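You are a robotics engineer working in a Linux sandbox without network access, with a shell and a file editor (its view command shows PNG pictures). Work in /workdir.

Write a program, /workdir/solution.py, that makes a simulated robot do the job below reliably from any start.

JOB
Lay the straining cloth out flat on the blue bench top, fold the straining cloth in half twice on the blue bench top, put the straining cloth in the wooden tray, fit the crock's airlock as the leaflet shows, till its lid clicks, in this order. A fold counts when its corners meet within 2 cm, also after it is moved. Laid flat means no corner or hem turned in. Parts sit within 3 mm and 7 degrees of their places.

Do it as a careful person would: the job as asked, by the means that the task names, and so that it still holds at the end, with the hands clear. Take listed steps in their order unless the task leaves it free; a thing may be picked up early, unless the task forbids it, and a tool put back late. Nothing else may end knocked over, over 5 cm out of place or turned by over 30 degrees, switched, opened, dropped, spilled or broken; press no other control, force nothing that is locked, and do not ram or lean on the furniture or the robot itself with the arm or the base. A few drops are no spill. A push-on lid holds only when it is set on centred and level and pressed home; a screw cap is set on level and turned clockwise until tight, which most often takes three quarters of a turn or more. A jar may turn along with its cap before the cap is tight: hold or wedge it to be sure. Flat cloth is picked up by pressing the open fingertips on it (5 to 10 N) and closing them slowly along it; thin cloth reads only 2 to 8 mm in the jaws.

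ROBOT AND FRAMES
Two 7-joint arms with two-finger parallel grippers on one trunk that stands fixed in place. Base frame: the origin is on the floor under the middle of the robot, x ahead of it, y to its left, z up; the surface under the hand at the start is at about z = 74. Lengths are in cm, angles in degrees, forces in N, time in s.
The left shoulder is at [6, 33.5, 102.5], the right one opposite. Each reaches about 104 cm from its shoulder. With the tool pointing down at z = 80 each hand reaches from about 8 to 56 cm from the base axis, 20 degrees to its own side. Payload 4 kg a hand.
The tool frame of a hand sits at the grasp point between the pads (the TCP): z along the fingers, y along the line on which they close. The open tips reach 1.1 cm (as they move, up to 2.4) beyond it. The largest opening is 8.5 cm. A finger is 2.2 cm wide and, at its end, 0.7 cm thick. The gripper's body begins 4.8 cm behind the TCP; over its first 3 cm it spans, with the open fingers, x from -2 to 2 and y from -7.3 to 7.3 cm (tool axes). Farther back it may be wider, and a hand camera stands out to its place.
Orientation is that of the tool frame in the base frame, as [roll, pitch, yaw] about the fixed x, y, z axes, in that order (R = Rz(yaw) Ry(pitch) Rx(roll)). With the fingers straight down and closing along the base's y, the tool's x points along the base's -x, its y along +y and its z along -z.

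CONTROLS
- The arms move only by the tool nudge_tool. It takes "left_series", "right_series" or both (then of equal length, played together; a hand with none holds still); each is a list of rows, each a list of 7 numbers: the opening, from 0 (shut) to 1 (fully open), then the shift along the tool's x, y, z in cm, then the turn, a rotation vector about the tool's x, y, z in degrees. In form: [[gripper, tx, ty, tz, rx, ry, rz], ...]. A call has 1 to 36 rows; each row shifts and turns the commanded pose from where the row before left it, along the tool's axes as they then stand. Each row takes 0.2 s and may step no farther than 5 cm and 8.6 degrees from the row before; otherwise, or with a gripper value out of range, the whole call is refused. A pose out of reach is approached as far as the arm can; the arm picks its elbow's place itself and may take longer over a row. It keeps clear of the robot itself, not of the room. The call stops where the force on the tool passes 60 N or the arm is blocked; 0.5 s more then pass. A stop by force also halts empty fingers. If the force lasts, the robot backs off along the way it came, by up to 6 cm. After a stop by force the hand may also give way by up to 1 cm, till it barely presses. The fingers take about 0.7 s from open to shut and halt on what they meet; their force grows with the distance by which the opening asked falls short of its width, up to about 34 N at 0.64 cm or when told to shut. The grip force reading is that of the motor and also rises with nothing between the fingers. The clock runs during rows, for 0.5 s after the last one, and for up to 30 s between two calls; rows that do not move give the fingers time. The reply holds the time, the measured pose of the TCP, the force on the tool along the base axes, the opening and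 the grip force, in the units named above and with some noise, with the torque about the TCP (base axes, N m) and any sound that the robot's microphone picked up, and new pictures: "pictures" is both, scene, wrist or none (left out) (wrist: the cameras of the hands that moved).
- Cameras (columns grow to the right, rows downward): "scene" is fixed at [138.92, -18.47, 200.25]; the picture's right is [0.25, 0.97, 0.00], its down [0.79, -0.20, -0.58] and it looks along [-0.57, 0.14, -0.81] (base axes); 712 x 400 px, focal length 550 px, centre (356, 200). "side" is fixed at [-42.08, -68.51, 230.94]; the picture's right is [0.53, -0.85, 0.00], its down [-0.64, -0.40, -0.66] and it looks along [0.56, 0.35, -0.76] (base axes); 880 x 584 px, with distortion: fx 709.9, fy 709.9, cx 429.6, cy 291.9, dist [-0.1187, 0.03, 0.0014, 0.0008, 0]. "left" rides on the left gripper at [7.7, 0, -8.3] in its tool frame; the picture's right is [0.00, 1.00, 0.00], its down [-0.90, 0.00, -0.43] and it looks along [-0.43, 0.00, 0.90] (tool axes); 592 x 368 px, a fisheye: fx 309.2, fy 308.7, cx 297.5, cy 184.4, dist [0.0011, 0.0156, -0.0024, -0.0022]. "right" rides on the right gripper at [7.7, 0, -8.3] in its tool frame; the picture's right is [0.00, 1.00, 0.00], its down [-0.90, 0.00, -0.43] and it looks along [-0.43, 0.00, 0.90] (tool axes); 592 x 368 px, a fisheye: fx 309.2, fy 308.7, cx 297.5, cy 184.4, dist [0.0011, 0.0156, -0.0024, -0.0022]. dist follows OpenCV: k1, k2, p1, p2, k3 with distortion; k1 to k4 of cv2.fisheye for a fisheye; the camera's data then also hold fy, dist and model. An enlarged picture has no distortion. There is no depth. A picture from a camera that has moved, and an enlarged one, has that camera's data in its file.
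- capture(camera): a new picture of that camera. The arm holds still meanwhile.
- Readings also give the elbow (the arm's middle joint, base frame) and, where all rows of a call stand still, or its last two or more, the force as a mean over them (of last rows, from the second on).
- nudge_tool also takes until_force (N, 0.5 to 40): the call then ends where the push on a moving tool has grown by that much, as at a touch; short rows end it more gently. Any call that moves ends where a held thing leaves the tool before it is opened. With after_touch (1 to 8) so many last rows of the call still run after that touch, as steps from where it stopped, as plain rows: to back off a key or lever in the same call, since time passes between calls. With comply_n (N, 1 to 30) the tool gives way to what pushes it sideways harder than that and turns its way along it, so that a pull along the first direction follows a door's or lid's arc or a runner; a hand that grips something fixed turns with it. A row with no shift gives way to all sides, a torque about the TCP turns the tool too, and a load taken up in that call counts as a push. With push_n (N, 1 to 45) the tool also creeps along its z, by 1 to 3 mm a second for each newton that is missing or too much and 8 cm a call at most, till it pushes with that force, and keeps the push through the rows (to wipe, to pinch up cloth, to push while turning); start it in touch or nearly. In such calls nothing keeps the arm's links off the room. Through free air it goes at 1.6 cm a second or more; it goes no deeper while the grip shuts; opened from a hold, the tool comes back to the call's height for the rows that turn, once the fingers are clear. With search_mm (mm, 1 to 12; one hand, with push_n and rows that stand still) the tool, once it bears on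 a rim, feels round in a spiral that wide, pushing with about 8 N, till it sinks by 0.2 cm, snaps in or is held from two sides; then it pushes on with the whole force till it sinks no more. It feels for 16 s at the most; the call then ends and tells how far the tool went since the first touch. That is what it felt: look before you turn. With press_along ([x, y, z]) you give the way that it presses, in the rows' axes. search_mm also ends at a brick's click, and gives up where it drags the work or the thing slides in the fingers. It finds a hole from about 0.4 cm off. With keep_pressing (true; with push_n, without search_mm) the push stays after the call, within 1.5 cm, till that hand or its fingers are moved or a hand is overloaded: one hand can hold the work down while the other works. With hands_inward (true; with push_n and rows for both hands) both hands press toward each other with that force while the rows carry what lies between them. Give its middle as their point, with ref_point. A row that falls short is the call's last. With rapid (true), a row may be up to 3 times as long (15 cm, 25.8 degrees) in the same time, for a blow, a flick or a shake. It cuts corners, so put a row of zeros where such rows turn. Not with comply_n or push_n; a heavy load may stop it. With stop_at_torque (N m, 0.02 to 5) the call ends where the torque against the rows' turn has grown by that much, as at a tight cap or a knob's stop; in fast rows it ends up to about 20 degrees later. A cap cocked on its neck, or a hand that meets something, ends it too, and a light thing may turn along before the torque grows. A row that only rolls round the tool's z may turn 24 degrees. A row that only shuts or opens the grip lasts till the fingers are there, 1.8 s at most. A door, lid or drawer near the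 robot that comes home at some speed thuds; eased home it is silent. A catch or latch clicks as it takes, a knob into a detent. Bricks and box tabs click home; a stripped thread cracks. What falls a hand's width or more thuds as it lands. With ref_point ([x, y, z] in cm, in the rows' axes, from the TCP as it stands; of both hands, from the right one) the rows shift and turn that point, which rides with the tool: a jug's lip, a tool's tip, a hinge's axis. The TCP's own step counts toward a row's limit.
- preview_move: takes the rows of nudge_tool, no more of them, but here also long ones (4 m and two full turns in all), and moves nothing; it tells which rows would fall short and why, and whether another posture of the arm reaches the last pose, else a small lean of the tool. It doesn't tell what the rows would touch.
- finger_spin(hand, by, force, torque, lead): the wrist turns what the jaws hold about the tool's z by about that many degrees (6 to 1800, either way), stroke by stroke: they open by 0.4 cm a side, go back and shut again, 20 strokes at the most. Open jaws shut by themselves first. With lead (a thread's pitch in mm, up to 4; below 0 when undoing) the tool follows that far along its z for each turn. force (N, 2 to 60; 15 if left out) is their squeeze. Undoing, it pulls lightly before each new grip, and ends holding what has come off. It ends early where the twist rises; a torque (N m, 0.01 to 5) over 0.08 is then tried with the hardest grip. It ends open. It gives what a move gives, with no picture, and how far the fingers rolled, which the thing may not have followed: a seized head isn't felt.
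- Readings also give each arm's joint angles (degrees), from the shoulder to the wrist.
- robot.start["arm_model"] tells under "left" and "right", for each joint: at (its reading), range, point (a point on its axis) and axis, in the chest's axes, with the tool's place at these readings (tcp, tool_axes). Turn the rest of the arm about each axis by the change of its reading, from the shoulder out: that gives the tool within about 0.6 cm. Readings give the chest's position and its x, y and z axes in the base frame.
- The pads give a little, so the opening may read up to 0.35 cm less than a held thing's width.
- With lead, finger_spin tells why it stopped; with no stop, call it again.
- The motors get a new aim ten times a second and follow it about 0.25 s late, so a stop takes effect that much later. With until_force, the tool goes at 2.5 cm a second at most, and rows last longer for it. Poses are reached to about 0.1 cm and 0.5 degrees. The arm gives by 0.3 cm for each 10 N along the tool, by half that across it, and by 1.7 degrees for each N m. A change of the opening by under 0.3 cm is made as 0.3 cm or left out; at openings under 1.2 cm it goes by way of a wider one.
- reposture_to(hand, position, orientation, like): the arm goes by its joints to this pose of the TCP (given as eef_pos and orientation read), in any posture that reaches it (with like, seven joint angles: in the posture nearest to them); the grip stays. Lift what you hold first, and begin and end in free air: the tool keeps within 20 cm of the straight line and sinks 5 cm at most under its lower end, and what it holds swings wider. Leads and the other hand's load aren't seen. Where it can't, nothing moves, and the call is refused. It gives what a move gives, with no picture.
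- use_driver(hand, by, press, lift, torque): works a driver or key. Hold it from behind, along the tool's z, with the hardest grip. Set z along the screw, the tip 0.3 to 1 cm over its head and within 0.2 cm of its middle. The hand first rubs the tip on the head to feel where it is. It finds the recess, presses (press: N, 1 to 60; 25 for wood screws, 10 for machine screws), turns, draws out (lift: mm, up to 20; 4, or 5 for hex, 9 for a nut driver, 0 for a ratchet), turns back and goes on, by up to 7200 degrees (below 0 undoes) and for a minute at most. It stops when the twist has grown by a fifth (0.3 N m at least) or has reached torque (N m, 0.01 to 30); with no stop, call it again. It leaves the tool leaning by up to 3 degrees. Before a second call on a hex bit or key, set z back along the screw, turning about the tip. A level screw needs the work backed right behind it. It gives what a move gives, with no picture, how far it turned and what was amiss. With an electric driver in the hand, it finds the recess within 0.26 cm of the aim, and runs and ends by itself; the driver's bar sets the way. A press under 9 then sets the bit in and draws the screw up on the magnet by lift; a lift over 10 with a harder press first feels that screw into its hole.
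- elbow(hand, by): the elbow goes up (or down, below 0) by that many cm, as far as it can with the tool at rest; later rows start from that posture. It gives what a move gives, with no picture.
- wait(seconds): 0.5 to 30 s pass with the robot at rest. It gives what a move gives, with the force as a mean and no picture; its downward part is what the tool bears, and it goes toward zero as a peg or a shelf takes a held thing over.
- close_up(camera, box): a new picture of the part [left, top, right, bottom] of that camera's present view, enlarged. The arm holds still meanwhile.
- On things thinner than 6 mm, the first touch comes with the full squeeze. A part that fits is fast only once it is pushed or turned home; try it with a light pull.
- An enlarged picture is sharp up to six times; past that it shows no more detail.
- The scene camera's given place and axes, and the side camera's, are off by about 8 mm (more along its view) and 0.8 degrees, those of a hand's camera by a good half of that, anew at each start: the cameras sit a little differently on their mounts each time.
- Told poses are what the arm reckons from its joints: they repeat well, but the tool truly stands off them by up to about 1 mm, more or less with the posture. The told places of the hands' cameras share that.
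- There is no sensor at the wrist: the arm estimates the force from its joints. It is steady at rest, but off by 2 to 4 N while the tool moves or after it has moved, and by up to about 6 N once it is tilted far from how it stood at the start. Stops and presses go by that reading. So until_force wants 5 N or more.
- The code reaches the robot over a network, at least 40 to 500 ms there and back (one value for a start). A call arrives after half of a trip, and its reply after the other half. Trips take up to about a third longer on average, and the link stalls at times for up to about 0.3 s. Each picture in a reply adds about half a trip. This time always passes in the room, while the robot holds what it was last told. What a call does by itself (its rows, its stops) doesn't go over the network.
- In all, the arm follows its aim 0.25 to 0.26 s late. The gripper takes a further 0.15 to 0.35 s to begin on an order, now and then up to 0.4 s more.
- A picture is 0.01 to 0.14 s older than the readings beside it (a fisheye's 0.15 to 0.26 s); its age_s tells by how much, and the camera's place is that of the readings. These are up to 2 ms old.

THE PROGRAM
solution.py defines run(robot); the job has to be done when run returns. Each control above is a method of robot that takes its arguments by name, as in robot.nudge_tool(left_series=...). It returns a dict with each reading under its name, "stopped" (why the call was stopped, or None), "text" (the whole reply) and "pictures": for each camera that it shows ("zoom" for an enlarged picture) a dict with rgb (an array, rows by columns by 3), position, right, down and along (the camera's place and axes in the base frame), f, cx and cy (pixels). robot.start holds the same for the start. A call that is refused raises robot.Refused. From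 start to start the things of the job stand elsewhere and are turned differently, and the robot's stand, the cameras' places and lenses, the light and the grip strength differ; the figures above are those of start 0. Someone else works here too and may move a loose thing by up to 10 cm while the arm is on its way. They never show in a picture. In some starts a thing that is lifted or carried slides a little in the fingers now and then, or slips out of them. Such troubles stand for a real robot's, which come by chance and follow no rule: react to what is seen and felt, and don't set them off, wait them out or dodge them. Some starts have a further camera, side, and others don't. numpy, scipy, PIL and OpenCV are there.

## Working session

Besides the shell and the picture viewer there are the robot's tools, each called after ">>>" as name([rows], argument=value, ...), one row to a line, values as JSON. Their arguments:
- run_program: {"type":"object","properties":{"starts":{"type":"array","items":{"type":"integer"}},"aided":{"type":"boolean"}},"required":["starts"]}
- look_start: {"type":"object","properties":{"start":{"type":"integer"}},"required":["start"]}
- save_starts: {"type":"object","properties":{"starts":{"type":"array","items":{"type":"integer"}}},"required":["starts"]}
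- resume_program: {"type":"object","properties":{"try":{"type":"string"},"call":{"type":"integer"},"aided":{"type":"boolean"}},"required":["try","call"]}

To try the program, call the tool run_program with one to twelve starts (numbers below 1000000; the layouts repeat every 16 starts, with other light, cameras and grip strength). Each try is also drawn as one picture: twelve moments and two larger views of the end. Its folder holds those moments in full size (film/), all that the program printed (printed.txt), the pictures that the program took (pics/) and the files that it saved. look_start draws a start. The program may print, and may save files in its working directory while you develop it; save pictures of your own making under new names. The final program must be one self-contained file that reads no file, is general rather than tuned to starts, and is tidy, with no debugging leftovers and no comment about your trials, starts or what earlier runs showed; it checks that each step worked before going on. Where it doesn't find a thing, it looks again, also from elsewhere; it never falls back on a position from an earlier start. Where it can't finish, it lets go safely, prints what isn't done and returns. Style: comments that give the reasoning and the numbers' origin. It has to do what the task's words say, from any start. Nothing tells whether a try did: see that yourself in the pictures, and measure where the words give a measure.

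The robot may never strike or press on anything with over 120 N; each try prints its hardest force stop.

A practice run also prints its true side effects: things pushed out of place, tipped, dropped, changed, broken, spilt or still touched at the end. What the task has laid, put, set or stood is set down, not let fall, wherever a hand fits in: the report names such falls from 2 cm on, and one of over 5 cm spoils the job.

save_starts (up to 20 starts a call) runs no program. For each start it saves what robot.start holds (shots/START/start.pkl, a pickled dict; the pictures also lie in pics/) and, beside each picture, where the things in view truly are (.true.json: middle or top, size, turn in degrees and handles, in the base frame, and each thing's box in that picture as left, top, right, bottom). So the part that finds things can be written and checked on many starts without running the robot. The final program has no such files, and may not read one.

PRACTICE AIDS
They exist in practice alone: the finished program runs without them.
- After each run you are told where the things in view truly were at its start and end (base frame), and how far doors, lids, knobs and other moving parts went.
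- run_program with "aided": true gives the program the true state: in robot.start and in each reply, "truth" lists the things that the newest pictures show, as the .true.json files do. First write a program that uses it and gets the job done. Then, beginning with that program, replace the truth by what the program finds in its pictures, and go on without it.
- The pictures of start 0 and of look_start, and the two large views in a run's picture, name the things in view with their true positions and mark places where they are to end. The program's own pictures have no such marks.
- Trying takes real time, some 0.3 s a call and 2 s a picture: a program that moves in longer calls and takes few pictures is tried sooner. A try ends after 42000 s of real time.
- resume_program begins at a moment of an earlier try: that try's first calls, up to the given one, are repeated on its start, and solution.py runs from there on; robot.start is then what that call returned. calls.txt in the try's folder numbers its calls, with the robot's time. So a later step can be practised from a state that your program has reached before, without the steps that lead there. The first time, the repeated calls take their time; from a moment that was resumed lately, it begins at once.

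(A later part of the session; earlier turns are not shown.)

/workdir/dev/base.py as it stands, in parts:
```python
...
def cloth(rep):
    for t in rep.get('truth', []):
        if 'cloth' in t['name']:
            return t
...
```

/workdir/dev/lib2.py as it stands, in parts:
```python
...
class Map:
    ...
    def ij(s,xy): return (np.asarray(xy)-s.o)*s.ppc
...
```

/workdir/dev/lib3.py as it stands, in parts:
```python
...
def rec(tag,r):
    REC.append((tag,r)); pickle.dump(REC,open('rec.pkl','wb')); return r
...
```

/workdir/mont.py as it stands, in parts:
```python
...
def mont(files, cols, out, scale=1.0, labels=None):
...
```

```bash
cd /workdir; for s in 5 8 11 14; do echo "=== $s"; cut -c1-260 runs/012_start$s/log.txt; done
```

```text
=== 5
CAL left [ 0.18 -0.03  0.22  0.31 -0.03  0.12] 43 248
CAL right [-0.74  0.62 -0.27  0.05  0.28 -0.18] 50 268
layout 5 22.3
edge 38.0 yc -11.999999999999998 tray left -17.088199564053873 need -34.199999999999996
tray r t 33.5 [44.91, -47.99, 91.99] [-180, 0, -90] F [0.9, -2.0, 0.6] gap 3.4 0.0 
LOOK pass0 t 37.5 [[45.0, 3.2, 74.1], [43.0, -6.2, 76.1], [56.5, -12.4, 74.1], [65.0, 12.4, 74.1]] top 80.1 open 0.32
 SEEN 0.31 L21.9 (1.1|0.8) (6.7|6.9) L9.2 (2.3|5.1) (4.7|7.4)
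 PASS far True U 0 shake 1
PINCH heap 0 style 1 gap0 4.0 push 7 | l=1.08/0 r=1.32/0 | l=0.28/3 r=0.20/29 dt 10.6
 taut 29.0 l=0.20/29 r=0.20/30
 laid l=0.20/29 r=0.20/29
LOOK pass1 t 82.0 [[45.2, 3.0, 74.6], [47.7, -31.4, 74.1], [72.4, -30.1, 74.1], [79.1, 1.9, 74.1]] top 77.5 open 0.82
 SEEN 0.85 L34.3 (0.2|0.4) (0.1|0.2) L2.2 (5.8|7.6) (7.0|1.3)
 PASS far False U 1 shake 0
PINCH corner 0 style 1 gap0 4.0 push 7 | l=1.20/0 r=1.08/0 | l=0.15/4 r=0.32/5 dt 9.8
OFF 0 {'left': [42.38, 37.61], 'right': [41.42, 24.43]} stopped in row 3 (left hand): the held thing left the tool; the commanded pose is now the measured one [] [[-102.8, -67.1, -104.2, 82.4, -54.3, 69.6, -48.2], [18.7, 32.8, 6.5, 111.3, 17.3, 28.2, -68.5]]
LOST l=0.04/0 r=0.32/5
LOOK pass2 t 108.4 [[45.3, -0.7, 74.3], [54.6, -28.7, 74.1], [72.1, -30.2, 74.3], [79.1, 1.7, 74.1]] top 78.2 open 0.7
 SEEN 0.73 L41.9 (0.8|0.3) (4.7|10.1)
 PASS far False U 1 shake 0
PINCH corner 0 style 1 gap0 4.0 push 7 | l=1.20/0 r=1.12/0 | l=0.20/29 r=0.32/7 dt 9.8
 taut 32.2 l=0.20/29 r=0.20/3
 laid l=0.20/29 r=0.00/24
LOOK pass3 t 144.3 [[69.7, 17.7, 74.4], [64.9, 2.2, 74.1], [63.6, -29.1, 74.1], [74.4, -3.5, 74.1]] top 78.8 open 0.36
 SEEN 0.35 L23.8 (6.9|3.1) (2.8|0.4) L20.1 (0.4|0.7) (3.8|5.3)
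 PASS far True U 0 shake 1
PINCH heap 0 style 1 gap0 4.0 push 7 | l=1.27/0 r=1.16/2 | l=0.28/4 r=0.32/7 dt 12.0
OFF 0 {'left': [40.84, 12.9], 'right': [35.06, 13.42]} stopped in row 4 (left hand): the held thing left the tool; the commanded pose is now the measured one [] [[-130.0, -71.8, -115.7, 43.2, -54.3, 64.4, -13.0], [7.6, 40.3, -4.0, 89.5, 13.2, 37.9, -32.7]]
LOST l=0.00/24 r=0.32/7
LOOK pass4 t 176.2 [[72.4, 15.2, 74.6], [63.9, 1.0, 74.1], [52.5, -26.5, 74.1], [72.3, -7.0, 74.1]] top 78.6 open 0.39
 SEEN 0.37 L25.8 (6.9|4.3) (1.5|0.3) L19.9 (0.3|0.8) (3.4|5.2)
 PASS far True U 0 shake 1
PINCH heap 0 style 1 gap0 4.0 push 7 | l=1.25/1 r=1.25/1 | l=0.15/4 r=0.36/4 dt 10.7
OFF 0 {'left': [42.56, 31.36], 'right': [33.23, 14.61]} stopped in row 3 (left hand): the held thing left the tool; the commanded pose is now the measured one [] [[-131.8, -69.8, -124.9, 47.7, -59.9, 57.7, 21.0], [12.9, 33.3, -4.5, 108.7, 22.3, 27.2, -49.2]]
LOST l=0.00/0 r=0.20/30
LOOK pass5 t 207.2 [[73.2, 13.5, 74.9], [63.4, 0.5, 74.1], [50.1, -27.5, 75.0], [71.6, -8.9, 74.1]] top 78.4 open 0.41
 SEEN 0.39 L25.0 (6.7|4.2) (1.9|0.1) L20.0 (0.4|0.5) (3.6|5.2)
FLAT False 5 -10.89
=== 8
CAL left [ 0.08 -0.03 -0.08  0.04  0.23  0.01] 36 164
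CAL right [ 0.17 -0.06  0.24 -0.13  0.41  0.1 ] 30 272
layout 8 18.0
edge 38.0 yc -20.25 tray left -29.68900760595364 need -42.45
tray r t 28.7 [54.87, -57.01, 92.11] [180, 0, -90] F [0.7, 1.0, -0.1] gap 3.4 0.0 
LOOK pass0 t 32.4 [[52.9, 0.0, 74.1], [48.4, -9.8, 74.9], [57.3, -18.0, 74.1], [75.3, -3.1, 74.1]] top 80.4 open 0.28
 SEEN 0.28 L20.1 (0.8|0.8) (5.5|4.8) L8.7 (2.8|5.4) (6.5|5.3)
 PASS far True U 0 shake 0
PINCH heap 0 style 0 gap0 4.0 push 7 | l=0.24/25 r=0.52/3 | l=0.24/24 r=0.40/8 dt 16.9
 taut 25.5 l=0.20/25 r=0.36/24
 laid l=0.20/25 r=0.36/25
LOOK pass1 t 79.6 [[45.6, -21.6, 74.1], [56.5, -34.9, 74.1], [75.7, -33.8, 74.1], [78.5, -5.2, 74.1]] top 77.4 open 0.58
 SEEN 0.60 L35.4 (0.3|0.2) (5.3|8.9) L6.5 (2.3|0.3) (6.5|10.5)
 PASS far False U 1 shake 1
PINCH corner 0 style 0 gap0 4.0 push 7 | l=0.20/25 r=0.00/20 | l=0.20/25 r=0.00/20 dt 4.6
PINCH corner 1 style 1 gap0 4.8 push 8 | r=0.92/0 | r=0.00/18 dt 5.4
PINCH corner 2 style 0 gap0 5.6 push 9 | r=0.00/18 | r=0.00/18 dt 4.9
OFF 0 {'right': [0.62, 0.2]} None [] [[-8.2, 68.5, -24.8, 44.7, 32.7, 57.2, -31.2]]
PINCH corner 3 style 1 gap0 6.4 push 10 | r=1.28/0 | r=0.00/20 dt 6.8
OFF 0 {'left': [0.65, 0.33], 'right': [0.64, 0.28]} None [] [[28.7, -3.7, 27.9, 105.5, 1.8, 67.9, -1.5], [-16.6, -3.1, -38.7, 90.4, 8.0, 68.5, -24.1]]
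LOOK pass2 t 128.0 [[46.4, -22.4, 74.1], [56.4, -34.9, 74.1], [75.7, -33.8, 74.1], [78.5, -5.2, 74.1]] top 77.4 open 0.57
 SEEN 0.60 L34.5 (0.9|0.2) (6.9|6.9) L6.2 (3.1|2.0) (6.6|10.1)
 PASS far False U 0 shake 0
PINCH corner 0 style 0 gap0 4.0 push 7 | l=0.24/3 r=0.40/6 | l=0.16/20 r=0.32/15 dt 5.1
 taut 32.2 l=0.08/19 r=0.28/24
 laid l=0.00/12 r=0.28/24
LOOK pass3 t 158.1 [[77.2, -28.5, 75.1], [62.5, -32.8, 74.1], [64.3, -32.6, 74.4], [75.7, -36.3, 74.1]] top 83.0 open 0.15
 SEEN 0.16 L20.6 (3.7|1.4) (3.7|8.0)
 PASS far True U 0 shake 0
OFF 0 {'right': [0.94, 0.7]} None [] [[-7.6, 58.9, -4.0, 58.9, 8.7, 47.5, -14.2]]
OFF 1 {'right': [0.96, 0.86]} None [] [[-8.0, 59.3, -3.9, 58.6, 8.7, 47.6, -13.9]]
OFF 2 {'right': [1.58, 1.55]} None [] [[-8.5, 60.5, -5.5, 59.8, 7.8, 45.4, -13.0]]
PINCH heap 0 style 0 gap0 4.0 push 7 | l=0.84/13 r=0.84/12 | l=0.76/11 r=0.52/23 dt 16.5
OFF 0 {'left': [38.66, 40.11], 'right': [43.2, 14.07]} stopped in row 4 (right hand): the held thing left the tool; the commanded pose is now the measured one [] [[50.5, 62.2, 5.2, 49.7, 0.6, 35.3, -10.7], [-8.1, 52.5, -5.7, 65.1, 7.6, 47.6, -12.3]]
 taut 17.7 l=0.48/25 r=0.48/25
 laid l=0.52/25 r=0.48/24
LOOK pass4 t 203.8 [[35.2, -38.7, 2.3], [40.6, -11.0, 0.1], [26.5, -9.6, 2.5], [37.0, -8.8, 0.8]] top 5.6 open 0.23
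=== 11
CAL left [ 0.51  0.51  0.3   0.41 -0.14  0.13] 52 140
CAL right [ 0.09  0.44  0.23 -0.04  0.47 -0.02] 140 279
layout 11 20.0
edge 33.0 yc -26.5 tray left -27.28819956405387 need -48.7
tray r t 30.1 [39.79, -62.93, 92.09] [180, 0, -90] F [0.1, 1.8, -2.0] gap 3.4 0.0 
LOOK pass0 t 33.5 [[44.8, -9.6, 74.1], [40.7, -20.8, 75.3], [51.9, -28.4, 74.1], [67.4, -10.0, 74.1]] top 81.0 open 0.28
 SEEN 0.28 L21.4 (1.6|0.8) (1.4|0.3) L9.9 (2.7|5.6) (4.0|3.3)
 PASS far True U 0 shake 0
PINCH heap 0 style 0 gap0 4.0 push 7 | l=0.30/38 r=0.18/37 | l=0.30/37 r=0.18/37 dt 6.7
 taut 22.4 l=0.30/37 r=0.22/37
 laid l=0.22/38 r=0.18/37
LOOK pass1 t 69.5 [[41.9, -10.6, 74.1], [43.6, -37.8, 74.9], [68.4, -36.0, 75.1], [74.6, -11.2, 74.3]] top 76.7 open 0.67
 SEEN 0.69 L29.9 (0.5|0.2) (0.3|3.6) L27.6 (1.2|0.0) (3.5|7.2)
 PASS far False U 0 shake 0
PINCH corner 0 style 1 gap0 4.0 push 7 | l=1.18/1 r=1.18/1 | l=0.00/30 r=0.33/9 dt 9.6
PINCH corner 1 style 0 gap0 4.8 push 8 | l=0.22/8 | l=0.18/34 dt 5.5
 taut 30.5 l=0.18/32 r=0.04/0
LOST l=0.18/32 r=0.04/0
LOOK pass2 t 112.1 [[47.0, -13.4, 75.1], [51.9, -19.3, 74.1], [63.7, -13.7, 74.1], [55.8, -3.6, 74.1]] top 80.8 open 0.18
 SEEN 0.17 L15.9 (1.7|0.6) (3.7|3.1) L3.9 (6.4|3.7) (3.4|5.2)
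 PASS far True U 0 shake 1
PINCH heap 0 style 1 gap0 4.0 push 7 | l=1.18/1 r=1.29/4 | l=0.33/5 r=0.63/25 dt 10.0
 taut 23.5 l=0.33/5 r=0.48/38
 laid l=0.33/5 r=0.48/37
LOOK pass3 t 154.8 [[66.2, -30.4, 75.1], [65.0, -36.6, 74.4], [51.3, -39.4, 74.1], [71.5, -17.1, 74.1]] top 78.4 open 0.36
 SEEN 0.36 L32.6 (3.8|4.0) (0.1|0.2)
 PASS far True U 0 shake 0
PINCH heap 0 style 1 gap0 4.0 push 7 | l=1.26/1 r=1.18/0 | l=0.18/37 r=0.33/5 dt 11.1
 taut 25.8 l=0.18/37 r=0.18/37
 laid l=0.18/38 r=0.18/38
LOOK pass4 t 195.2 [[41.9, -6.4, 74.6], [39.4, -40.6, 74.8], [69.6, -38.2, 75.7], [66.1, -11.9, 74.2]] top 77.1 open 0.84
 SEEN 0.88 L34.4 (0.5|0.0) (0.4|0.2) L31.9 (1.8|7.4) (4.7|4.9)
 PASS far False U 1 shake 0
PINCH corner 0 style 1 gap0 4.0 push 7 | l=1.15/0 r=1.18/0 | l=0.22/5 r=0.30/5 dt 9.7
 taut 29.5 l=0.22/4 r=0.30/4
 laid l=0.22/5 r=0.30/5
LOOK pass5 t 234.2 [[35.0, -10.2, 74.4], [33.7, -43.7, 74.4], [72.5, -43.2, 74.4], [70.2, -9.0, 75.2]] top 75.8 open 0.97
 SEEN 1.01 L34.5 (0.4|0.5) (0.3|0.1) L33.6 (1.6|0.3) (1.0|0.3)
FLAT False 5 -7.980000000000004
LOOK iron t 248.7 [[35.0, -10.2, 74.4], [33.7, -43.7, 74.4], [72.5, -43.2, 74.4], [70.3, -8.9, 74.8]] top 75.8 open 0.97
IRON [70.2 -9.  75.2] [70.3 -8.9 74.8]
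PINCH mid1 0 style 0 gap0 4.4 push 7 | l=0.22/37 r=0.22/38 | l=0.22/37 r=0.22/38 dt 6.0
 laid l=0.22/38 r=0.22/38
LOOK fold1 t 277.5 [[56.2, -10.8, 74.1], [54.5, -44.8, 74.1], [55.4, -43.4, 74.9], [53.0, -9.2, 75.0]] top 75.8 open 0.52
FOLD1 [ 3.2 -1.6 -0.9] [-0.9 -1.4 -0.8]
PINCH mid2 0 style 1 gap0 5.2 push 6 | l=1.29/1 r=1.41/4 | l=0.81/26 r=0.81/23 dt 7.1
 hang2 l=0.33/7 r=0.70/21
 hanging [[46.8, -32.8, 74.1], [43.2, -38.4, 74.1], [54.6, -39.0, 79.5], [50.5, -34.6, 78.6]] top 95.4 open 0.11
 laid l=0.37/38 r=0.70/21
LOOK fold2 t 314.4 [[47.7, -29.9, 74.1], [44.5, -35.8, 74.2], [55.0, -29.0, 74.3], [47.2, -20.0, 74.1]] top 77.8 open 0.29
FOLD2 16.0 [[-0.9, -1.2, -0.1], [-4.1, -7.1, 0.0], [6.4, -0.3, 0.1], [-1.4, 8.7, -0.1]] [[36.5, -14.2, 74.8], [32.3, -29.0, 76.2], [55.0, -29.0, 74.3], [54.2, -13.7, 75.4]]
=== 14
CAL left [-0.33 -0.07 -0.03  0.08  0.02  0.31] 52 295
CAL right [ 0.16 -0.55  0.69  0.07  0.    0.42] 101 356
layout 14 19.3
edge 43.0 yc -18.049999999999997 tray left -32.26084493583163 need -40.25
tray r t 30.7 [57.6, -52.95, 92.07] [180, 0, -90] F [2.7, 1.0, -0.6] gap 3.4 0.0 
LOOK pass0 t 33.7 [[55.2, 2.0, 74.1], [47.2, -4.5, 74.3], [55.0, -16.2, 74.1], [63.0, -7.8, 80.3]] top 81.7 open 0.24
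 SEEN 0.23 L15.3 (3.2|8.3) (6.7|6.8) L6.5 (3.0|4.4) (3.2|0.1)
 PASS far True U 0 shake 1
PINCH heap 0 style 0 gap0 4.0 push 7 | l=0.40/9 r=0.20/40 | l=0.36/29 r=0.20/40 dt 11.9
 taut 20.3 l=0.32/29 r=0.00/33
LOST l=0.32/29 r=0.00/33
LOOK pass1 t 67.8 [[56.1, -3.7, 74.1], [59.3, -11.4, 74.1], [59.4, -12.7, 75.5], [61.3, -8.9, 82.7]] top 82.7 open 0.14
 SEEN 0.14 L4.7 (1.9|2.8) (5.3|5.4)
 PASS far True U 0 shake 1
OFF 0 {'left': [1.23, 0.94], 'right': [1.22, 2.43]} None [] [[15.2, 51.2, -27.9, 51.9, 8.4, 71.9, 56.5], [-18.9, 37.9, -48.9, 96.9, 6.3, 27.2, 37.9]]
OFF 1 {'left': [1.2, 1.33], 'right': [1.06, 2.48]} None [] [[14.8, 50.6, -28.0, 53.3, 8.0, 70.7, 55.9], [-19.2, 38.1, -49.3, 96.9, 6.1, 27.2, 38.5]]
OFF 2 {'left': [1.37, 1.76], 'right': [0.98, 2.56]} None [] [[14.7, 51.2, -28.2, 53.0, 7.7, 71.0, 56.0], [-18.8, 38.1, -48.7, 97.1, 5.8, 26.9, 38.3]]
OFF 0 {'left': [3.04, 2.71], 'right': [1.26, 2.39]} stopped in row 5 (left hand): the arm was blocked (hand on the other arm); the commanded pose is now the measured one [] [[13.0, 61.0, -27.2, 67.3, 10.4, 50.0, 58.2], [-12.7, 54.4, -39.1, 105.9, 18.7, 4.4, 37
PINCH heap 0 style 0 gap0 4.0 push 7 | l=0.40/40 r=0.68/14 | l=0.40/40 r=0.68/20 dt 14.7
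OFF 0 {'left': [1.72, 0.68], 'right': [1.94, 0.74]} None [] [[59.1, 33.1, 11.6, 47.5, 14.2, 82.7, -49.3], [3.8, 14.4, -10.3, 70.3, 5.5, 86.1, -13.8]]
 taut 17.0 l=0.29/41 r=0.43/40
OFF 0 {'left': [0.17, 2.5]} None [] [[58.5, 29.0, 11.2, 53.3, 15.0, 77.6, -48.3]]
 laid l=0.29/40 r=0.40/40
OFF 0 {'left': [0.63, 0.89]} None [] [[19.7, -4.7, 18.5, 105.0, 2.3, 69.2, -2.6]]
LOOK pass2 t 116.8 [[77.2, -6.9, 75.3], [61.9, -4.1, 74.1], [63.8, -25.7, 74.1], [79.0, -31.4, 74.1]] top 78.2 open 0.44
 SEEN 0.43 L19.1 (4.8|7.4) (0.3|0.4) L7.8 (3.0|8.0) (6.1|5.7)
 PASS far True U 0 shake 0
OFF 0 {'right': [0.87, 0.93]} None [] [[29.8, 28.4, -3.3, 99.2, 43.6, 29.3, -66.0]]
PINCH heap 0 style 0 gap0 4.0 push 7 | l=0.43/7 r=0.20/40 | l=0.32/24 r=0.20/40 dt 15.8
OFF 0 {'left': [47.89, 45.78], 'right': [43.94, 25.2]} stopped in row 1 (right hand): the force on the tool passed its limit at 60 N (the readings are from after the stop); the commanded pose is now the measured one [] [[23.3, 71.1, -4.4, 45.3, -15.6, 31.7, 32
 taut 7.5 l=0.32/40 r=0.20/40
OFF 0 {'left': [24.31, 8.8], 'right': [23.6, 3.52]} stopped in row 19 (right hand): the arm was blocked (hand on the other arm); the commanded pose is now the measured one ['right hand out of reach, approached as far as the arm can: row 19 (row 19: the arm wou
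 laid l=0.29/40 r=0.20/41
LOOK pass3 t 157.7 [[39.4, -11.6, 0.1], [51.0, -0.7, 0.2], [25.2, -4.4, 0.8], [18.1, -22.7, 0.1]] top 5.4 open 0.34
```

```bash
cd /workdir; for s in 9 2 7 13; do echo "=== $s"; cut -c1-420 runs/012_start$s/log.txt; done
```

```text
=== 9
CAL left [-0.09 -0.27 -0.22 -0.05 -0.2   0.05] 31 153
CAL right [-0.52  0.07  0.18 -0.19  0.16 -0.07] 25 316
layout 9 23.0
PART ring cost 0.0 lean 10 az 0 az2 0 t 28.4
 bench fit [-0.17  0.02  0.  ] 0.88 [-0.14  0.01  0.1 ] 0.9
 grip l=5.64/30 [1.1, 0.5, -0.3]
 carried l=5.64/30
 held fit [0.09 0.06 0.  ] 0.78 [0.09 0.06 0.  ] 0.78 true [ 0.26  0.04 -0.57] 0 [91.8, 92.9] e [68.34 18.06 92.87]
 seat fit [-0.19  0.08  0.  ] 0.88 [-0.21  0.08 -0.1 ] 0.89
 aim off [ 0. -0.]
 down 2.40 [2.0, -1.3, 1.0] l=5.64/30 left joints allow a turn about the tool's z of: [210.0, -180.0]
 in [73.4 18.2 87.3] 0 [86.8, 87.9] [73.4, 18.1, 81.6]
 set [73.3 18.2 87.3] 0 [86.8, 87.9] [73.4, 18.1, 81.6]
PART bung cost 0.0 lean 10 az 0 az2 0 t 51.5
 bench fit [-0.22  0.04  0.  ] 0.94 [-0.19  0.04  0.1 ] 0.94
 grip l=3.19/17 [0.4, -0.9, 2.1]
 carried l=3.19/17
 held fit [-0.01  0.08 -0.2 ] 0.67 [0.09 0.07 0.  ] 0.66 true [ 0.19  0.12 -1.4 ] 0 [91.8, 94.6] e [68.41 18.08 94.6 ]
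 seat fit [-0.21  0.06  0.  ] 0.89 [-0.23  0.06 -0.1 ] 0.89
 aim off [0.03 0.06]
 down 1.06 [3.3, -1.2, -1.4] l=3.19/17 left joints allow a turn about the tool's z of: [210.0, -180.0] / stopped in row 11 (left hand): the force on the tool changed by as much as was asked; the commanded pose now lies on the row's line, as far along as the tool got
 push 12 1.61 [0.3, -0.4, 8.7] left joints allow a turn about the tool's z of: [210.0, -180.0]
 push 22 1.77 [-4.1, -0.5, 21.0] left joints allow a turn about the tool's z of: [210.0, -180.0]
 in [73.4 18.2 89. ] 1 [87.6, 90.5] [73.4, 18.1, 81.6]
 set [73.4 18.1 89. ] 1 [87.6, 90.4] [73.4, 18.1, 81.6]
OFF 0 {'left': [0.42, 0.42]} None [] [[15.8, 51.8, 7.2, 47.6, -3.8, 70.8, -10.9]]
OFF 1 {'left': [0.4, 0.28]} None [] [[16.0, 52.4, 7.4, 46.3, -3.6, 72.0, -11.1]]
OFF 2 {'left': [0.4, 0.42]} None [] [[16.0, 52.9, 7.4, 45.4, -3.6, 72.7, -11.1]]
 press 10 tip z 90.30 [-5.4, 2.3, 10.6] left joints allow a turn about the tool's z of: [200.0, -180.0]
 press 25 tip z 90.30 [-10.2, 3.5, 25.4] left joints allow a turn about the tool's z of: [200.0, -180.0]
 press 40 tip z 90.30 [-15.2, 4.7, 40.3] left joints allow a turn about the tool's z of: [210.0, -180.0]
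 press 45 tip z 90.29 [-17.4, 5.3, 44.7] left joints allow a turn about the tool's z of: [210.0, -180.0]
 pressed [73.4 18.2 89. ] 0 [87.6, 90.4] [73.4, 18.1, 81.6]
PART cup cost 0.0 lean 10 az 0 az2 0 t 96.9
OFF 0 {'left': [2.19, 0.21]} None [] [[0.3, 48.7, 4.9, 65.9, -5.3, 55.7, 5.1]]
 bench fit [-0.22 -0.03  0.  ] 0.89 [-0.33 -0.03 -0.3 ] 0.95
 grip l=3.41/30 [-0.4, -0.5, -1.3]
 carried l=3.41/30
 held fit [-0.26 -0.01 -0.5 ] 0.66 [0.1 0.  0. ] 0.49 true [ 0.26 -0.01 -2.95] 0 [92.9, 99.9] e [68.34 18.11 99.35]
 seat fit [-0.22  0.11  0.  ] 0.93 [-0.21  0.11  0.1 ] 0.93
 aim off [0.01 0.  ]
 down 2.20 [0.6, -0.4, 2.4] l=3.41/29 left joints allow a turn about the tool's z of: [200.0, -180.0]
 push 12 2.21 [-2.3, 0.2, 11.6] left joints allow a turn about the tool's z of: [210.0, -180.0]
 push 22 2.24 [-4.5, 1.0, 21.1] left joints allow a turn about the tool's z of: [210.0, -180.0]
 in [73.4 18.2 91.7] 0 [88.2, 95.2] [73.4, 18.1, 81.6]
 set [73.4 18.2 91.7] 0 [88.2, 95.2] [73.4, 18.1, 81.6]
OFF 0 {'left': [0.42, 0.3]} None [] [[14.9, 50.8, 5.5, 40.9, -2.4, 78.4, -11.4]]
OFF 1 {'left': [0.3, 0.15]} None [] [[14.8, 51.5, 5.5, 39.3, -2.5, 79.5, -11.4]]
 press 10 tip z 95.19 [-3.4, 0.9, 10.5] left joints allow a turn about the tool's z of: [200.0, -180.0]
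 press 25 tip z 95.16 [-7.3, 2.2, 25.5] left joints allow a turn about the tool's z of: [200.0, -180.0]
 press 40 tip z 95.16 [-11.0, 3.1, 40.3] left joints allow a turn about the tool's z of: [200.0, -180.0]
 press 45 tip z 95.26 [-1.4, 0.4, 1.6] left joints allow a turn about the tool's z of: [200.0, -180.0] / stops so far: 1 / stopped in row 8 (left hand): the arm was blocked; the commanded pose is now the measured one
 pressed [73.5 18.1 91.7] 1 [88.2, 95.3] [73.4, 18.1, 81.6]
PART float cost 0.2 lean 15 az 15 az2 0 t 143.3
OFF 0 {'left': [1.12, 1.6]} None [] [[33.2, 15.7, 9.2, 130.2, 19.6, 22.2, -57.1]]
 bench fit [-0.2   0.05  0.  ] 0.9 [0.03 0.07 0.6 ] 0.92
 grip l=1.97/22 [0.3, -0.6, 0.5]
 carried l=1.97/23
 held fit [0.25 0.03 0.3 ] 0.85 [0.13 0.01 0.  ] 0.81 true [ 0.22 -0.05 -1.96] 0 [97.8, 101.8] e [ 68.48  18.05 101.76]
 seat fit [-0.05  0.02  0.  ] 0.85 [-0.06  0.03 -0.4 ] 0.95
 aim off [-0.1   0.08]
 down 2.96 [-0.1, -1.2, -2.9] l=1.97/22 left joints allow a turn about the tool's z of: [210.0, -180.0] / stops so far: 1
 in [73.5 18.1 94.4] 0 [92.4, 96.4] [73.4, 18.1, 81.6]
 set [73.5 18.1 93.6] 1 [91.6, 95.6] [73.4, 18.1, 81.6]
PART lid cost 0.2 lean 15 az 30 az2 0 t 168.3
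 bench fit [-0.19  0.    0.  ] 0.96 [-0.17  0.01  0.1 ] 0.97
 grip l=4.15/30 [0.4, 0.4, -1.9]
 carried l=4.15/29
 held fit [ 0.09 -0.13  0.  ] 0.88 [ 0.09 -0.13  0.  ] 0.88 true [ 0.21 -0.13 -1.1 ] 0 [97.2, 99.4] e [68.49 18.03 99.4 ]
 seat fit [-0.06  0.02  0.  ] 0.86 [-0.07  0.02 -0.3 ] 0.95
 aim off [-0.1   0.16]
 down 0.53 [0.4, -0.8, 0.3] l=4.15/30 left joints allow a turn about the tool's z of: [210.0, -180.0] / stops so far: 1 / stopped in row 8 (left hand): the force on the tool changed by as much as was asked; the commanded pose now lies on the row's line, as far along as the tool got
 push 12 0.63 [-2.7, 0.2, 12.0] left joints allow a turn about the tool's z of: [210.0, -180.0] / stops so far: 1
 push 22 0.74 [-5.0, 0.7, 20.4] left joints allow a turn about the tool's z of: [210.0, -180.0] / heard: snap / stops so far: 1
 in [73.5 18.1 95.1] 0 [94.0, 96.2] [73.4, 18.1, 81.6]
 set [73.5 18.1 95.1] 0 [94.0, 96.2] [73.4, 18.1, 81.6]
OFF 0 {'left': [0.47, 0.45]} None [] [[15.4, 45.3, 3.7, 51.0, 0.8, 68.5, -13.0]]
 press 10 tip z 96.18 [-1.7, -0.8, 9.9] left joints allow a turn about the tool's z of: [210.0, -180.0] / stops so far: 1
 press 25 tip z 96.15 [-5.4, 0.2, 24.9] left joints allow a turn about the tool's z of: [210.0, -180.0] / stops so far: 1
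 press 40 tip z 96.13 [-8.1, 1.0, 40.3] left joints allow a turn about the tool's z of: [210.0, -180.0] / stops so far: 1
 press 45 tip z 96.31 [-1.0, -0.9, 2.4] left joints allow a turn about the tool's z of: [210.0, -180.0] / stops so far: 2 / stopped in row 8 (left hand): the arm was blocked; the commanded pose is now the measured one
 pressed [73.7 18.1 95.1] 1 [94.0, 96.3] [73.4, 18.1, 81.6]
END 211.4 -14.899999999999999
=== 2
CAL left [ 0.05 -0.02  0.02  0.28  0.21  0.02] 64 190
CAL right [-0.2  -0.04  0.08 -0.2  -0.29 -0.57] 87 398
layout 2 20.1
PART ring cost 0.1 lean 10 az 30 az2 0 t 24.9
 bench fit [-0.25 -0.29  0.  ] 0.79 [-0.35 -0.35 -0.4 ] 0.91
 grip l=5.65/41 [-1.7, 0.2, -1.0]
 carried l=5.65/42
 held fit [-0.2  -0.21 -0.5 ] 0.79 [ 0.17 -0.28  0.  ] 0.52 true [ 0.37  0.02 -0.48] 0 [91.7, 92.8] e [69.23 15.78 92.78]
 seat fit [-0.61 -0.21  0.  ] 0.7 [-0.69 -0.24 -0.6 ] 0.88
 aim off [0.07 0.03]
 down 1.11 [2.4, -1.3, -1.7] l=5.65/42 left joints allow a turn about the tool's z of: [210.0, -170.0] / stopped in row 11 (left hand): the force on the tool changed by as much as was asked; the commanded pose now lies on the row's line, as far along as the tool got
 in [74.2 15.8 88.7] 9 [87.6, 89.8] [74.3, 15.8, 81.6]
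 set [74.4 15.7 87.3] 0 [86.8, 87.9] [74.3, 15.8, 81.6]
PART bung cost 0.1 lean 10 az -15 az2 -15 t 44.7
 bench fit [-0.41 -0.1   0.  ] 0.91 [-0.53 -0.07 -0.4 ] 0.94
 grip l=3.28/22 [-2.2, -1.0, -1.1]
 carried l=3.28/22
 held fit [-0.25 -0.09 -0.6 ] 0.65 [-0.08 -0.16  0.  ] 0.48 true [ 0.38 -0.07 -1.4 ] 2 [91.7, 94.6] e [69.22 17.17 94.5 ]
 seat fit [-0.62 -0.08  0.  ] 0.78 [-0.67 -0.09 -0.5 ] 0.9
 aim off [ 0.27 -0.07]
 down 0.90 [0.5, -1.5, 0.3] l=3.28/22 left joints allow a turn about the tool's z of: [200.0, -180.0] / stopped in row 10 (left hand): the force on the tool changed by as much as was asked; the commanded pose now lies on the row's line, as far along as the tool got
 push 12 1.70 [-1.7, 0.9, 10.6] left joints allow a turn about the tool's z of: [200.0, -180.0]
 push 22 1.72 [-5.4, 1.9, 21.4] left joints allow a turn about the tool's z of: [200.0, -190.0]
 in [74.3 15.8 89. ] 0 [87.6, 90.4] [74.3, 15.8, 81.6]
 set [74.3 15.8 89. ] 0 [87.6, 90.4] [74.3, 15.8, 81.6]
OFF 0 {'left': [0.45, 0.51]} None [] [[5.7, 56.6, -26.4, 41.9, 22.8, 74.7, -8.0]]
OFF 1 {'left': [0.37, 0.36]} None [] [[6.4, 57.5, -25.9, 39.6, 22.9, 76.4, -8.0]]
 press 10 tip z 90.35 [-6.5, 1.7, 10.4] left joints allow a turn about the tool's z of: [190.0, -180.0]
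 press 25 tip z 90.34 [-10.2, 2.7, 24.7] left joints allow a turn about the tool's z of: [190.0, -180.0]
 press 40 tip z 90.32 [-14.7, 4.0, 40.2] left joints allow a turn about the tool's z of: [190.0, -180.0]
 press 45 tip z 90.36 [-5.3, 0.5, 2.8] left joints allow a turn about the tool's z of: [190.0, -180.0] / stops so far: 1 / stopped in row 8 (left hand): the arm was blocked (hand on something outside); the commanded pose is now the measured one
 pressed [74.4 15.8 89. ] 0 [87.6, 90.4] [74.3, 15.8, 81.6]
OFF 0 {'left': [0.62, 1.31]} None [] [[46.0, 16.0, 11.6, 126.0, 37.6, 20.5, -69.2]]
LYING 174.1835257661992 [46.37747862 15.0789134 ] 3.995511529436197 -2.9703069373135933 {'name': 'airlock cup', 'centre': [50.2, 14.8, 75.7], 'size': [3.4, 3.4, 7.0], 'yaw': 83.0, 'tilt': 90, 'foot_top_z': [73.4, 78.1]}
PART cup cost 0.2 lean 30 az -5.816474233800799 az2 0 t 90.2
 grip l=3.32/33 [-1.3, 0.5, 1.8]
 carried l=3.32/33
 held fit [ 0.12 -0.14 -0.6 ] 0.93 [-0.28 -0.08  0.  ] 0.56 true [ 0.03  0.02 -2.6 ] 1 [93.2, 100.3] e [65.37 15.78 99.3 ]
 seat fit [-0.43 -0.17  0.  ] 0.78 [-0.07 -0.16 -0.5 ] 0.86
 aim off [-0.05  0.03]
 down 0.39 [-4.4, -0.7, 4.9] l=3.32/33 left joints allow a turn about the tool's z of: [350.0, -340.0] / stops so far: 1 / stopped in row 8 (left hand): the force on the tool changed by as much as was asked; the commanded pose now lies on the row's line, as far along as the tool got
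 push 12 0.40 [-5.9, -0.8, 11.3] left joints allow a turn about the tool's z of: [350.0, -340.0] / stops so far: 1
 push 22 0.42 [-7.9, 0.0, 21.8] left joints allow a turn about the tool's z of: [350.0, -340.0] / stops so far: 1
 in [74.  15.7 93.9] 0 [90.4, 97.4] [74.3, 15.7, 81.6]
 set [81.9 12.6 75.7] 90 [73.4, 78.1] [74.3, 15.7, 81.6]
FAILED cup
=== 7
CAL left [-0.14 -0.06  0.03  0.1  -0.05 -0.14] 115 406
CAL right [-0.15 -0.15 -0.07  0.2   0.01  0.33] 33 265
layout 7 22.8
PART ring cost 0.1 lean 10 az -45 az2 0 t 27.7
 bench fit [-0.07 -0.15  0.  ] 0.7 [ 0.   -0.24  0.4 ] 0.9
 grip l=4.84/0 [-1.5, 1.2, 2.9]
 carried l=4.84/0
 held fit [-0.29 -0.69 -0.3 ] 0.15 [-0.22 -0.65  0.  ] 0.13 true [ -5.96   8.1  -18.27] 0 [74.0, 75.1] e [65.46 38.8  92.77]
 seat fit [-0.04 -0.28  0.  ] 0.81 [-0.02 -0.28  0.2 ] 0.86
 aim off [0.07 0.04]
 down 2.41 [0.6, 1.2, 4.9] l=4.84/0 left joints allow a turn about the tool's z of: [200.0, -210.0]
 in [59.5 46.9 74.5] 0 [74.0, 75.1] [70.5, 38.8, 81.6]
 set [59.5 46.9 74.5] 0 [74.0, 75.1] [70.5, 38.8, 81.6]
FAILED ring
=== 13
CAL left [-0.03  0.08 -0.34 -0.21 -0.07 -0.05] 42 180
CAL right [ 0.4   0.25  0.05 -0.05  0.35 -0.1 ] 48 300
layout 13 19.0
PART ring cost 0.0 lean 10 az 0 az2 0 t 23.1
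 bench fit [ 0.18 -0.18  0.  ] 0.89 [ 0.21 -0.18  0.1 ] 0.9
 grip l=5.60/26 [-1.5, -0.6, 0.5]
 carried l=5.60/27
 held fit [ 0.09 -0.24  0.  ] 0.8 [ 0.09 -0.24  0.  ] 0.8 true [-0.27 -0.03 -0.53] 0 [91.7, 92.8] e [62.57 15.63 92.83]
 seat fit [ 0.19 -0.15  0.  ] 0.86 [ 0.17 -0.15 -0.2 ] 0.88
 aim off [0.1 0.1]
 down 2.40 [0.1, 1.0, 2.6] l=5.60/26 left joints allow a turn about the tool's z of: [220.0, -190.0] / head pan, tilt: [-2.7, 53.3]
 in [67.5 15.8 87.4] 0 [86.8, 87.9] [67.6, 15.7, 81.6]
 set [67.5 15.8 87.3] 0 [86.8, 87.9] [67.6, 15.7, 81.6]
PART bung cost 0.2 lean 10 az 75 az2 0 t 42.5
 bench fit [0.25 0.08 0.  ] 0.95 [0.26 0.15 0.2 ] 0.95
 grip l=3.36/17 [-0.2, -1.6, 0.2]
 carried l=3.36/16
 held fit [-0.13 -0.12 -0.6 ] 0.71 [ 0.21 -0.04  0.  ] 0.65 true [-0.2   0.11 -1.4 ] 0 [91.8, 94.6] e [62.6  15.69 94.6 ]
 seat fit [ 0.14 -0.17  0.  ] 0.87 [ 0.12 -0.16 -0.2 ] 0.88
 aim off [0.01 0.1 ]
 down 0.09 [-0.1, -0.4, 1.2] l=3.36/17 left joints allow a turn about the tool's z of: [220.0, -180.0] / head pan, tilt: [-2.7, 53.3] / stopped in row 8 (left hand): the force on the tool changed by as much as was asked; the commanded pose now lies on the row's line, as far along as the tool got
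 search 0.84 [-0.2, -1.1, 0.9] left joints allow a turn about the tool's z of: [220.0, -180.0] / the left tool went since the first touch: [0.71, 0.04, -0.75] / head pan, tilt: [-2.7, 53.3] / stopped in row 5 (left hand): it sank and bears again, or is held from two sides; the commanded pose is now the measured one
 push 12 0.85 [-4.8, 0.0, 11.3] left joints allow a turn about the tool's z of: [220.0, -180.0] / head pan, tilt: [-2.7, 53.3]
 push 22 1.41 [-4.7, 1.5, 18.8] left joints allow a turn about the tool's z of: [220.0, -190.0] / head pan, tilt: [-2.7, 53.3]
 in [67.9 15.7 89.9] 29 [87.4, 92.3] [67.6, 15.7, 81.6]
 set [67.9 15.7 90. ] 25 [87.7, 92.3] [67.6, 15.7, 81.6]
PART cup cost 0.0 lean 10 az 0 az2 0 t 73.4
OFF 0 {'left': [0.92, 0.94]} None [] [[-3.2, 31.6, -11.1, 98.8, 10.1, 39.6, -12.8]]
 bench fit [ 0.23 -0.22  0.  ] 0.85 [ 0.1  -0.22 -0.4 ] 0.94
 grip l=3.44/23 [-0.8, -0.3, 0.3]
 carried l=3.44/23
 held fit [ 0.03 -0.19 -0.3 ] 0.67 [ 0.2 -0.2  0. ] 0.5 true [-0.18 -0.02 -2.91] 0 [94.8, 101.8] e [ 62.58  15.62 101.21]
 seat fit [ 0.84 -0.15  0.  ] 0.63 [ 0.83 -0.15 -0.1 ] 0.63
 aim off [0.04 0.  ]
 down 0.69 [0.9, -1.0, -0.1] l=3.44/23 left joints allow a turn about the tool's z of: [220.0, -170.0] / head pan, tilt: [-2.7, 53.3] / stopped in row 10 (left hand): the force on the tool changed by as much as was asked; the commanded pose now lies on the row's line, as far along as the tool got
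 push 12 0.92 [1.4, -0.2, 11.2] left joints allow a turn about the tool's z of: [220.0, -170.0] / head pan, tilt: [-2.7, 53.3]
 push 22 2.03 [2.8, -1.2, 18.3] left joints allow a turn about the tool's z of: [220.0, -180.0] / head pan, tilt: [-2.7, 53.3]
 in [68.5 15.6 94.8] 7 [91.1, 98.6] [67.6, 15.7, 81.6]
 set [73.5 22.7 75.7] 90 [73.7, 77.7] [67.6, 15.7, 81.6]
FAILED cup
```

```bash
cd /workdir; cat show.py; cat mont.py; ls runs/012_start0 runs/012_start0/film; ls runs/012_start0/pics | head -40; python3 -c "import mujoco" ; python3 -c "import numba"; which gcc g++ cc
```

```text
import sys,pickle,glob
exec(open('dev/base.py').read().replace("open('log.txt','w')","None")+open('dev/lib2.py').read()); from mont import *
run=sys.argv[1]; tags=sys.argv[2].split(','); half=float(sys.argv[3]); px=int(sys.argv[4]); cols=int(sys.argv[5])
ims=[];labs=[]
ds=sorted(glob.glob('runs/%s_*'%run),key=lambda d:int(d.split('start')[1].split('_')[0]))
for tag in tags:
  for d in ds:
    try: R=dict(pickle.load(open(d+'/rec.pkl','rb')))
    except Exception: R={}
    labs.append(d.split('start')[1]+' '+tag)
    if tag not in R: ims.append(np.zeros((px,px,3),np.uint8)); continue
    r=R[tag]; t=cloth(r); M=Map(list(r['pictures'].values())[0],t['centre'],half,ppc=px/2/half); im=M.im[:,:,::-1].copy()
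    for i,q in enumerate(t['own_corners']): cv2.circle(im,M.ij(q[:2])[::-1].astype(int),2,[(255,0,255),(255,0,0),(0,160,0),(0,0,0)][i],-1)
    ims.append(im)
mont(ims,cols,'v/a.png',1,labs)
import sys, cv2, numpy as np
def mont(files, cols, out, scale=1.0, labels=None):
    ims=[cv2.imread(f) if isinstance(f,str) else f for f in files]
    ims=[cv2.resize(i,None,fx=scale,fy=scale,interpolation=cv2.INTER_AREA if scale<1 else cv2.INTER_CUBIC) for i in ims]
    h=max(i.shape[0] for i in ims); w=max(i.shape[1] for i in ims)
    rows=(len(ims)+cols-1)//cols
    M=np.zeros((rows*h,cols*w,3),np.uint8)
    for k,i in enumerate(ims):
        i=i.copy()
        lab=labels[k] if labels else (files[k].split('/')[-1] if isinstance(files[k],str) else str(k))
        cv2.putText(i,str(lab),(4,16),0,0.5,(0,255,255),1)
        M[k//cols*h:k//cols*h+i.shape[0],k%cols*w:k%cols*w+i.shape[1]]=i
    cv2.imwrite(out,M)
if __name__=='__main__':
    mont(sys.argv[4:],int(sys.argv[2]),sys.argv[1],float(sys.argv[3]))
runs/012_start0:
calls.txt
film
film.png
log.txt
pics
printed.txt
rec.pkl
solution.py

runs/012_start0/film:
00_0s.png
01_20s.png
02_51s.png
03_74s.png
04_92s.png
05_113s.png
06_153s.png
07_186s.png
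08_219s.png
09_260s.png
10_327s.png
11_367s.png
000_left.json
000_left.png
000_right.json
000_right.png
000_scene.json
000_scene.png
000_side.json
000_side.png
004_left.json
004_left.png
005_right.json
005_right.png
008_left.json
008_left.png
009_right.json
009_right.png
011_left.json
011_left.png
012_right.json
012_right.png
015_left.json
015_left.png
016_right.json
016_right.png
018_left.json
018_left.png
019_right.json
019_right.png
025_zoom.json
025_zoom.png
043_zoom.json
043_zoom.png
064_zoom.json
064_zoom.png
086_zoom.json
086_zoom.png
102_zoom.json
102_zoom.png
118_zoom.json
118_zoom.pngTraceback (most recent call last):
  File "<string>", line 1, in <module>
    import numba
ModuleNotFoundError: No module named 'numba'
which: no gcc in (/usr/local/sbin:/usr/local/bin:/usr/sbin:/usr/bin:/sbin:/bin)
which: no g++ in (/usr/local/sbin:/usr/local/bin:/usr/sbin:/usr/bin:/sbin:/bin)
which: no cc in (/usr/local/sbin:/usr/local/bin:/usr/sbin:/usr/bin:/sbin:/bin)
```

```bash
cd /workdir; python3 -c "import mujoco; print(mujoco.__version__)"; nproc; free -g | head -2
python3 - <<'E'
import sys,pickle,glob
exec(open('dev/base.py').read().replace("open('log.txt','w')","None")+open('dev/lib2.py').read()); from mont import *
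ims=[];labs=[]
for s,tags in ((0,['pass4','pass5','fold1','fold2']),(4,['pass2','pass3','fold1','fold2']),(11,['pass4','pass5','fold1','fold2'])):
    R=dict(pickle.load(open('runs/012_start%d/rec.pkl'%s,'rb')))
    for tag in tags:
        r=R[tag]; t=cloth(r); half=25; M=Map(list(r['pictures'].values())[0],t['centre'],half,ppc=300/2/half); im=M.im[:,:,::-1].copy()
        for i,q in enumerate(t['own_corners']): cv2.circle(im,M.ij(q[:2])[::-1].astype(int),2,[(255,0,255),(255,0,0),(0,160,0),(0,0,0)][i],-1)
        ims.append(im); labs.append('%d %s'%(s,tag))
mont(ims,4,'v/a.png',1,labs)
E
```

```text
3.10.0
2
               total        used        free      shared  buff/cache   available
Mem:               3           0           3           0           0           3
```

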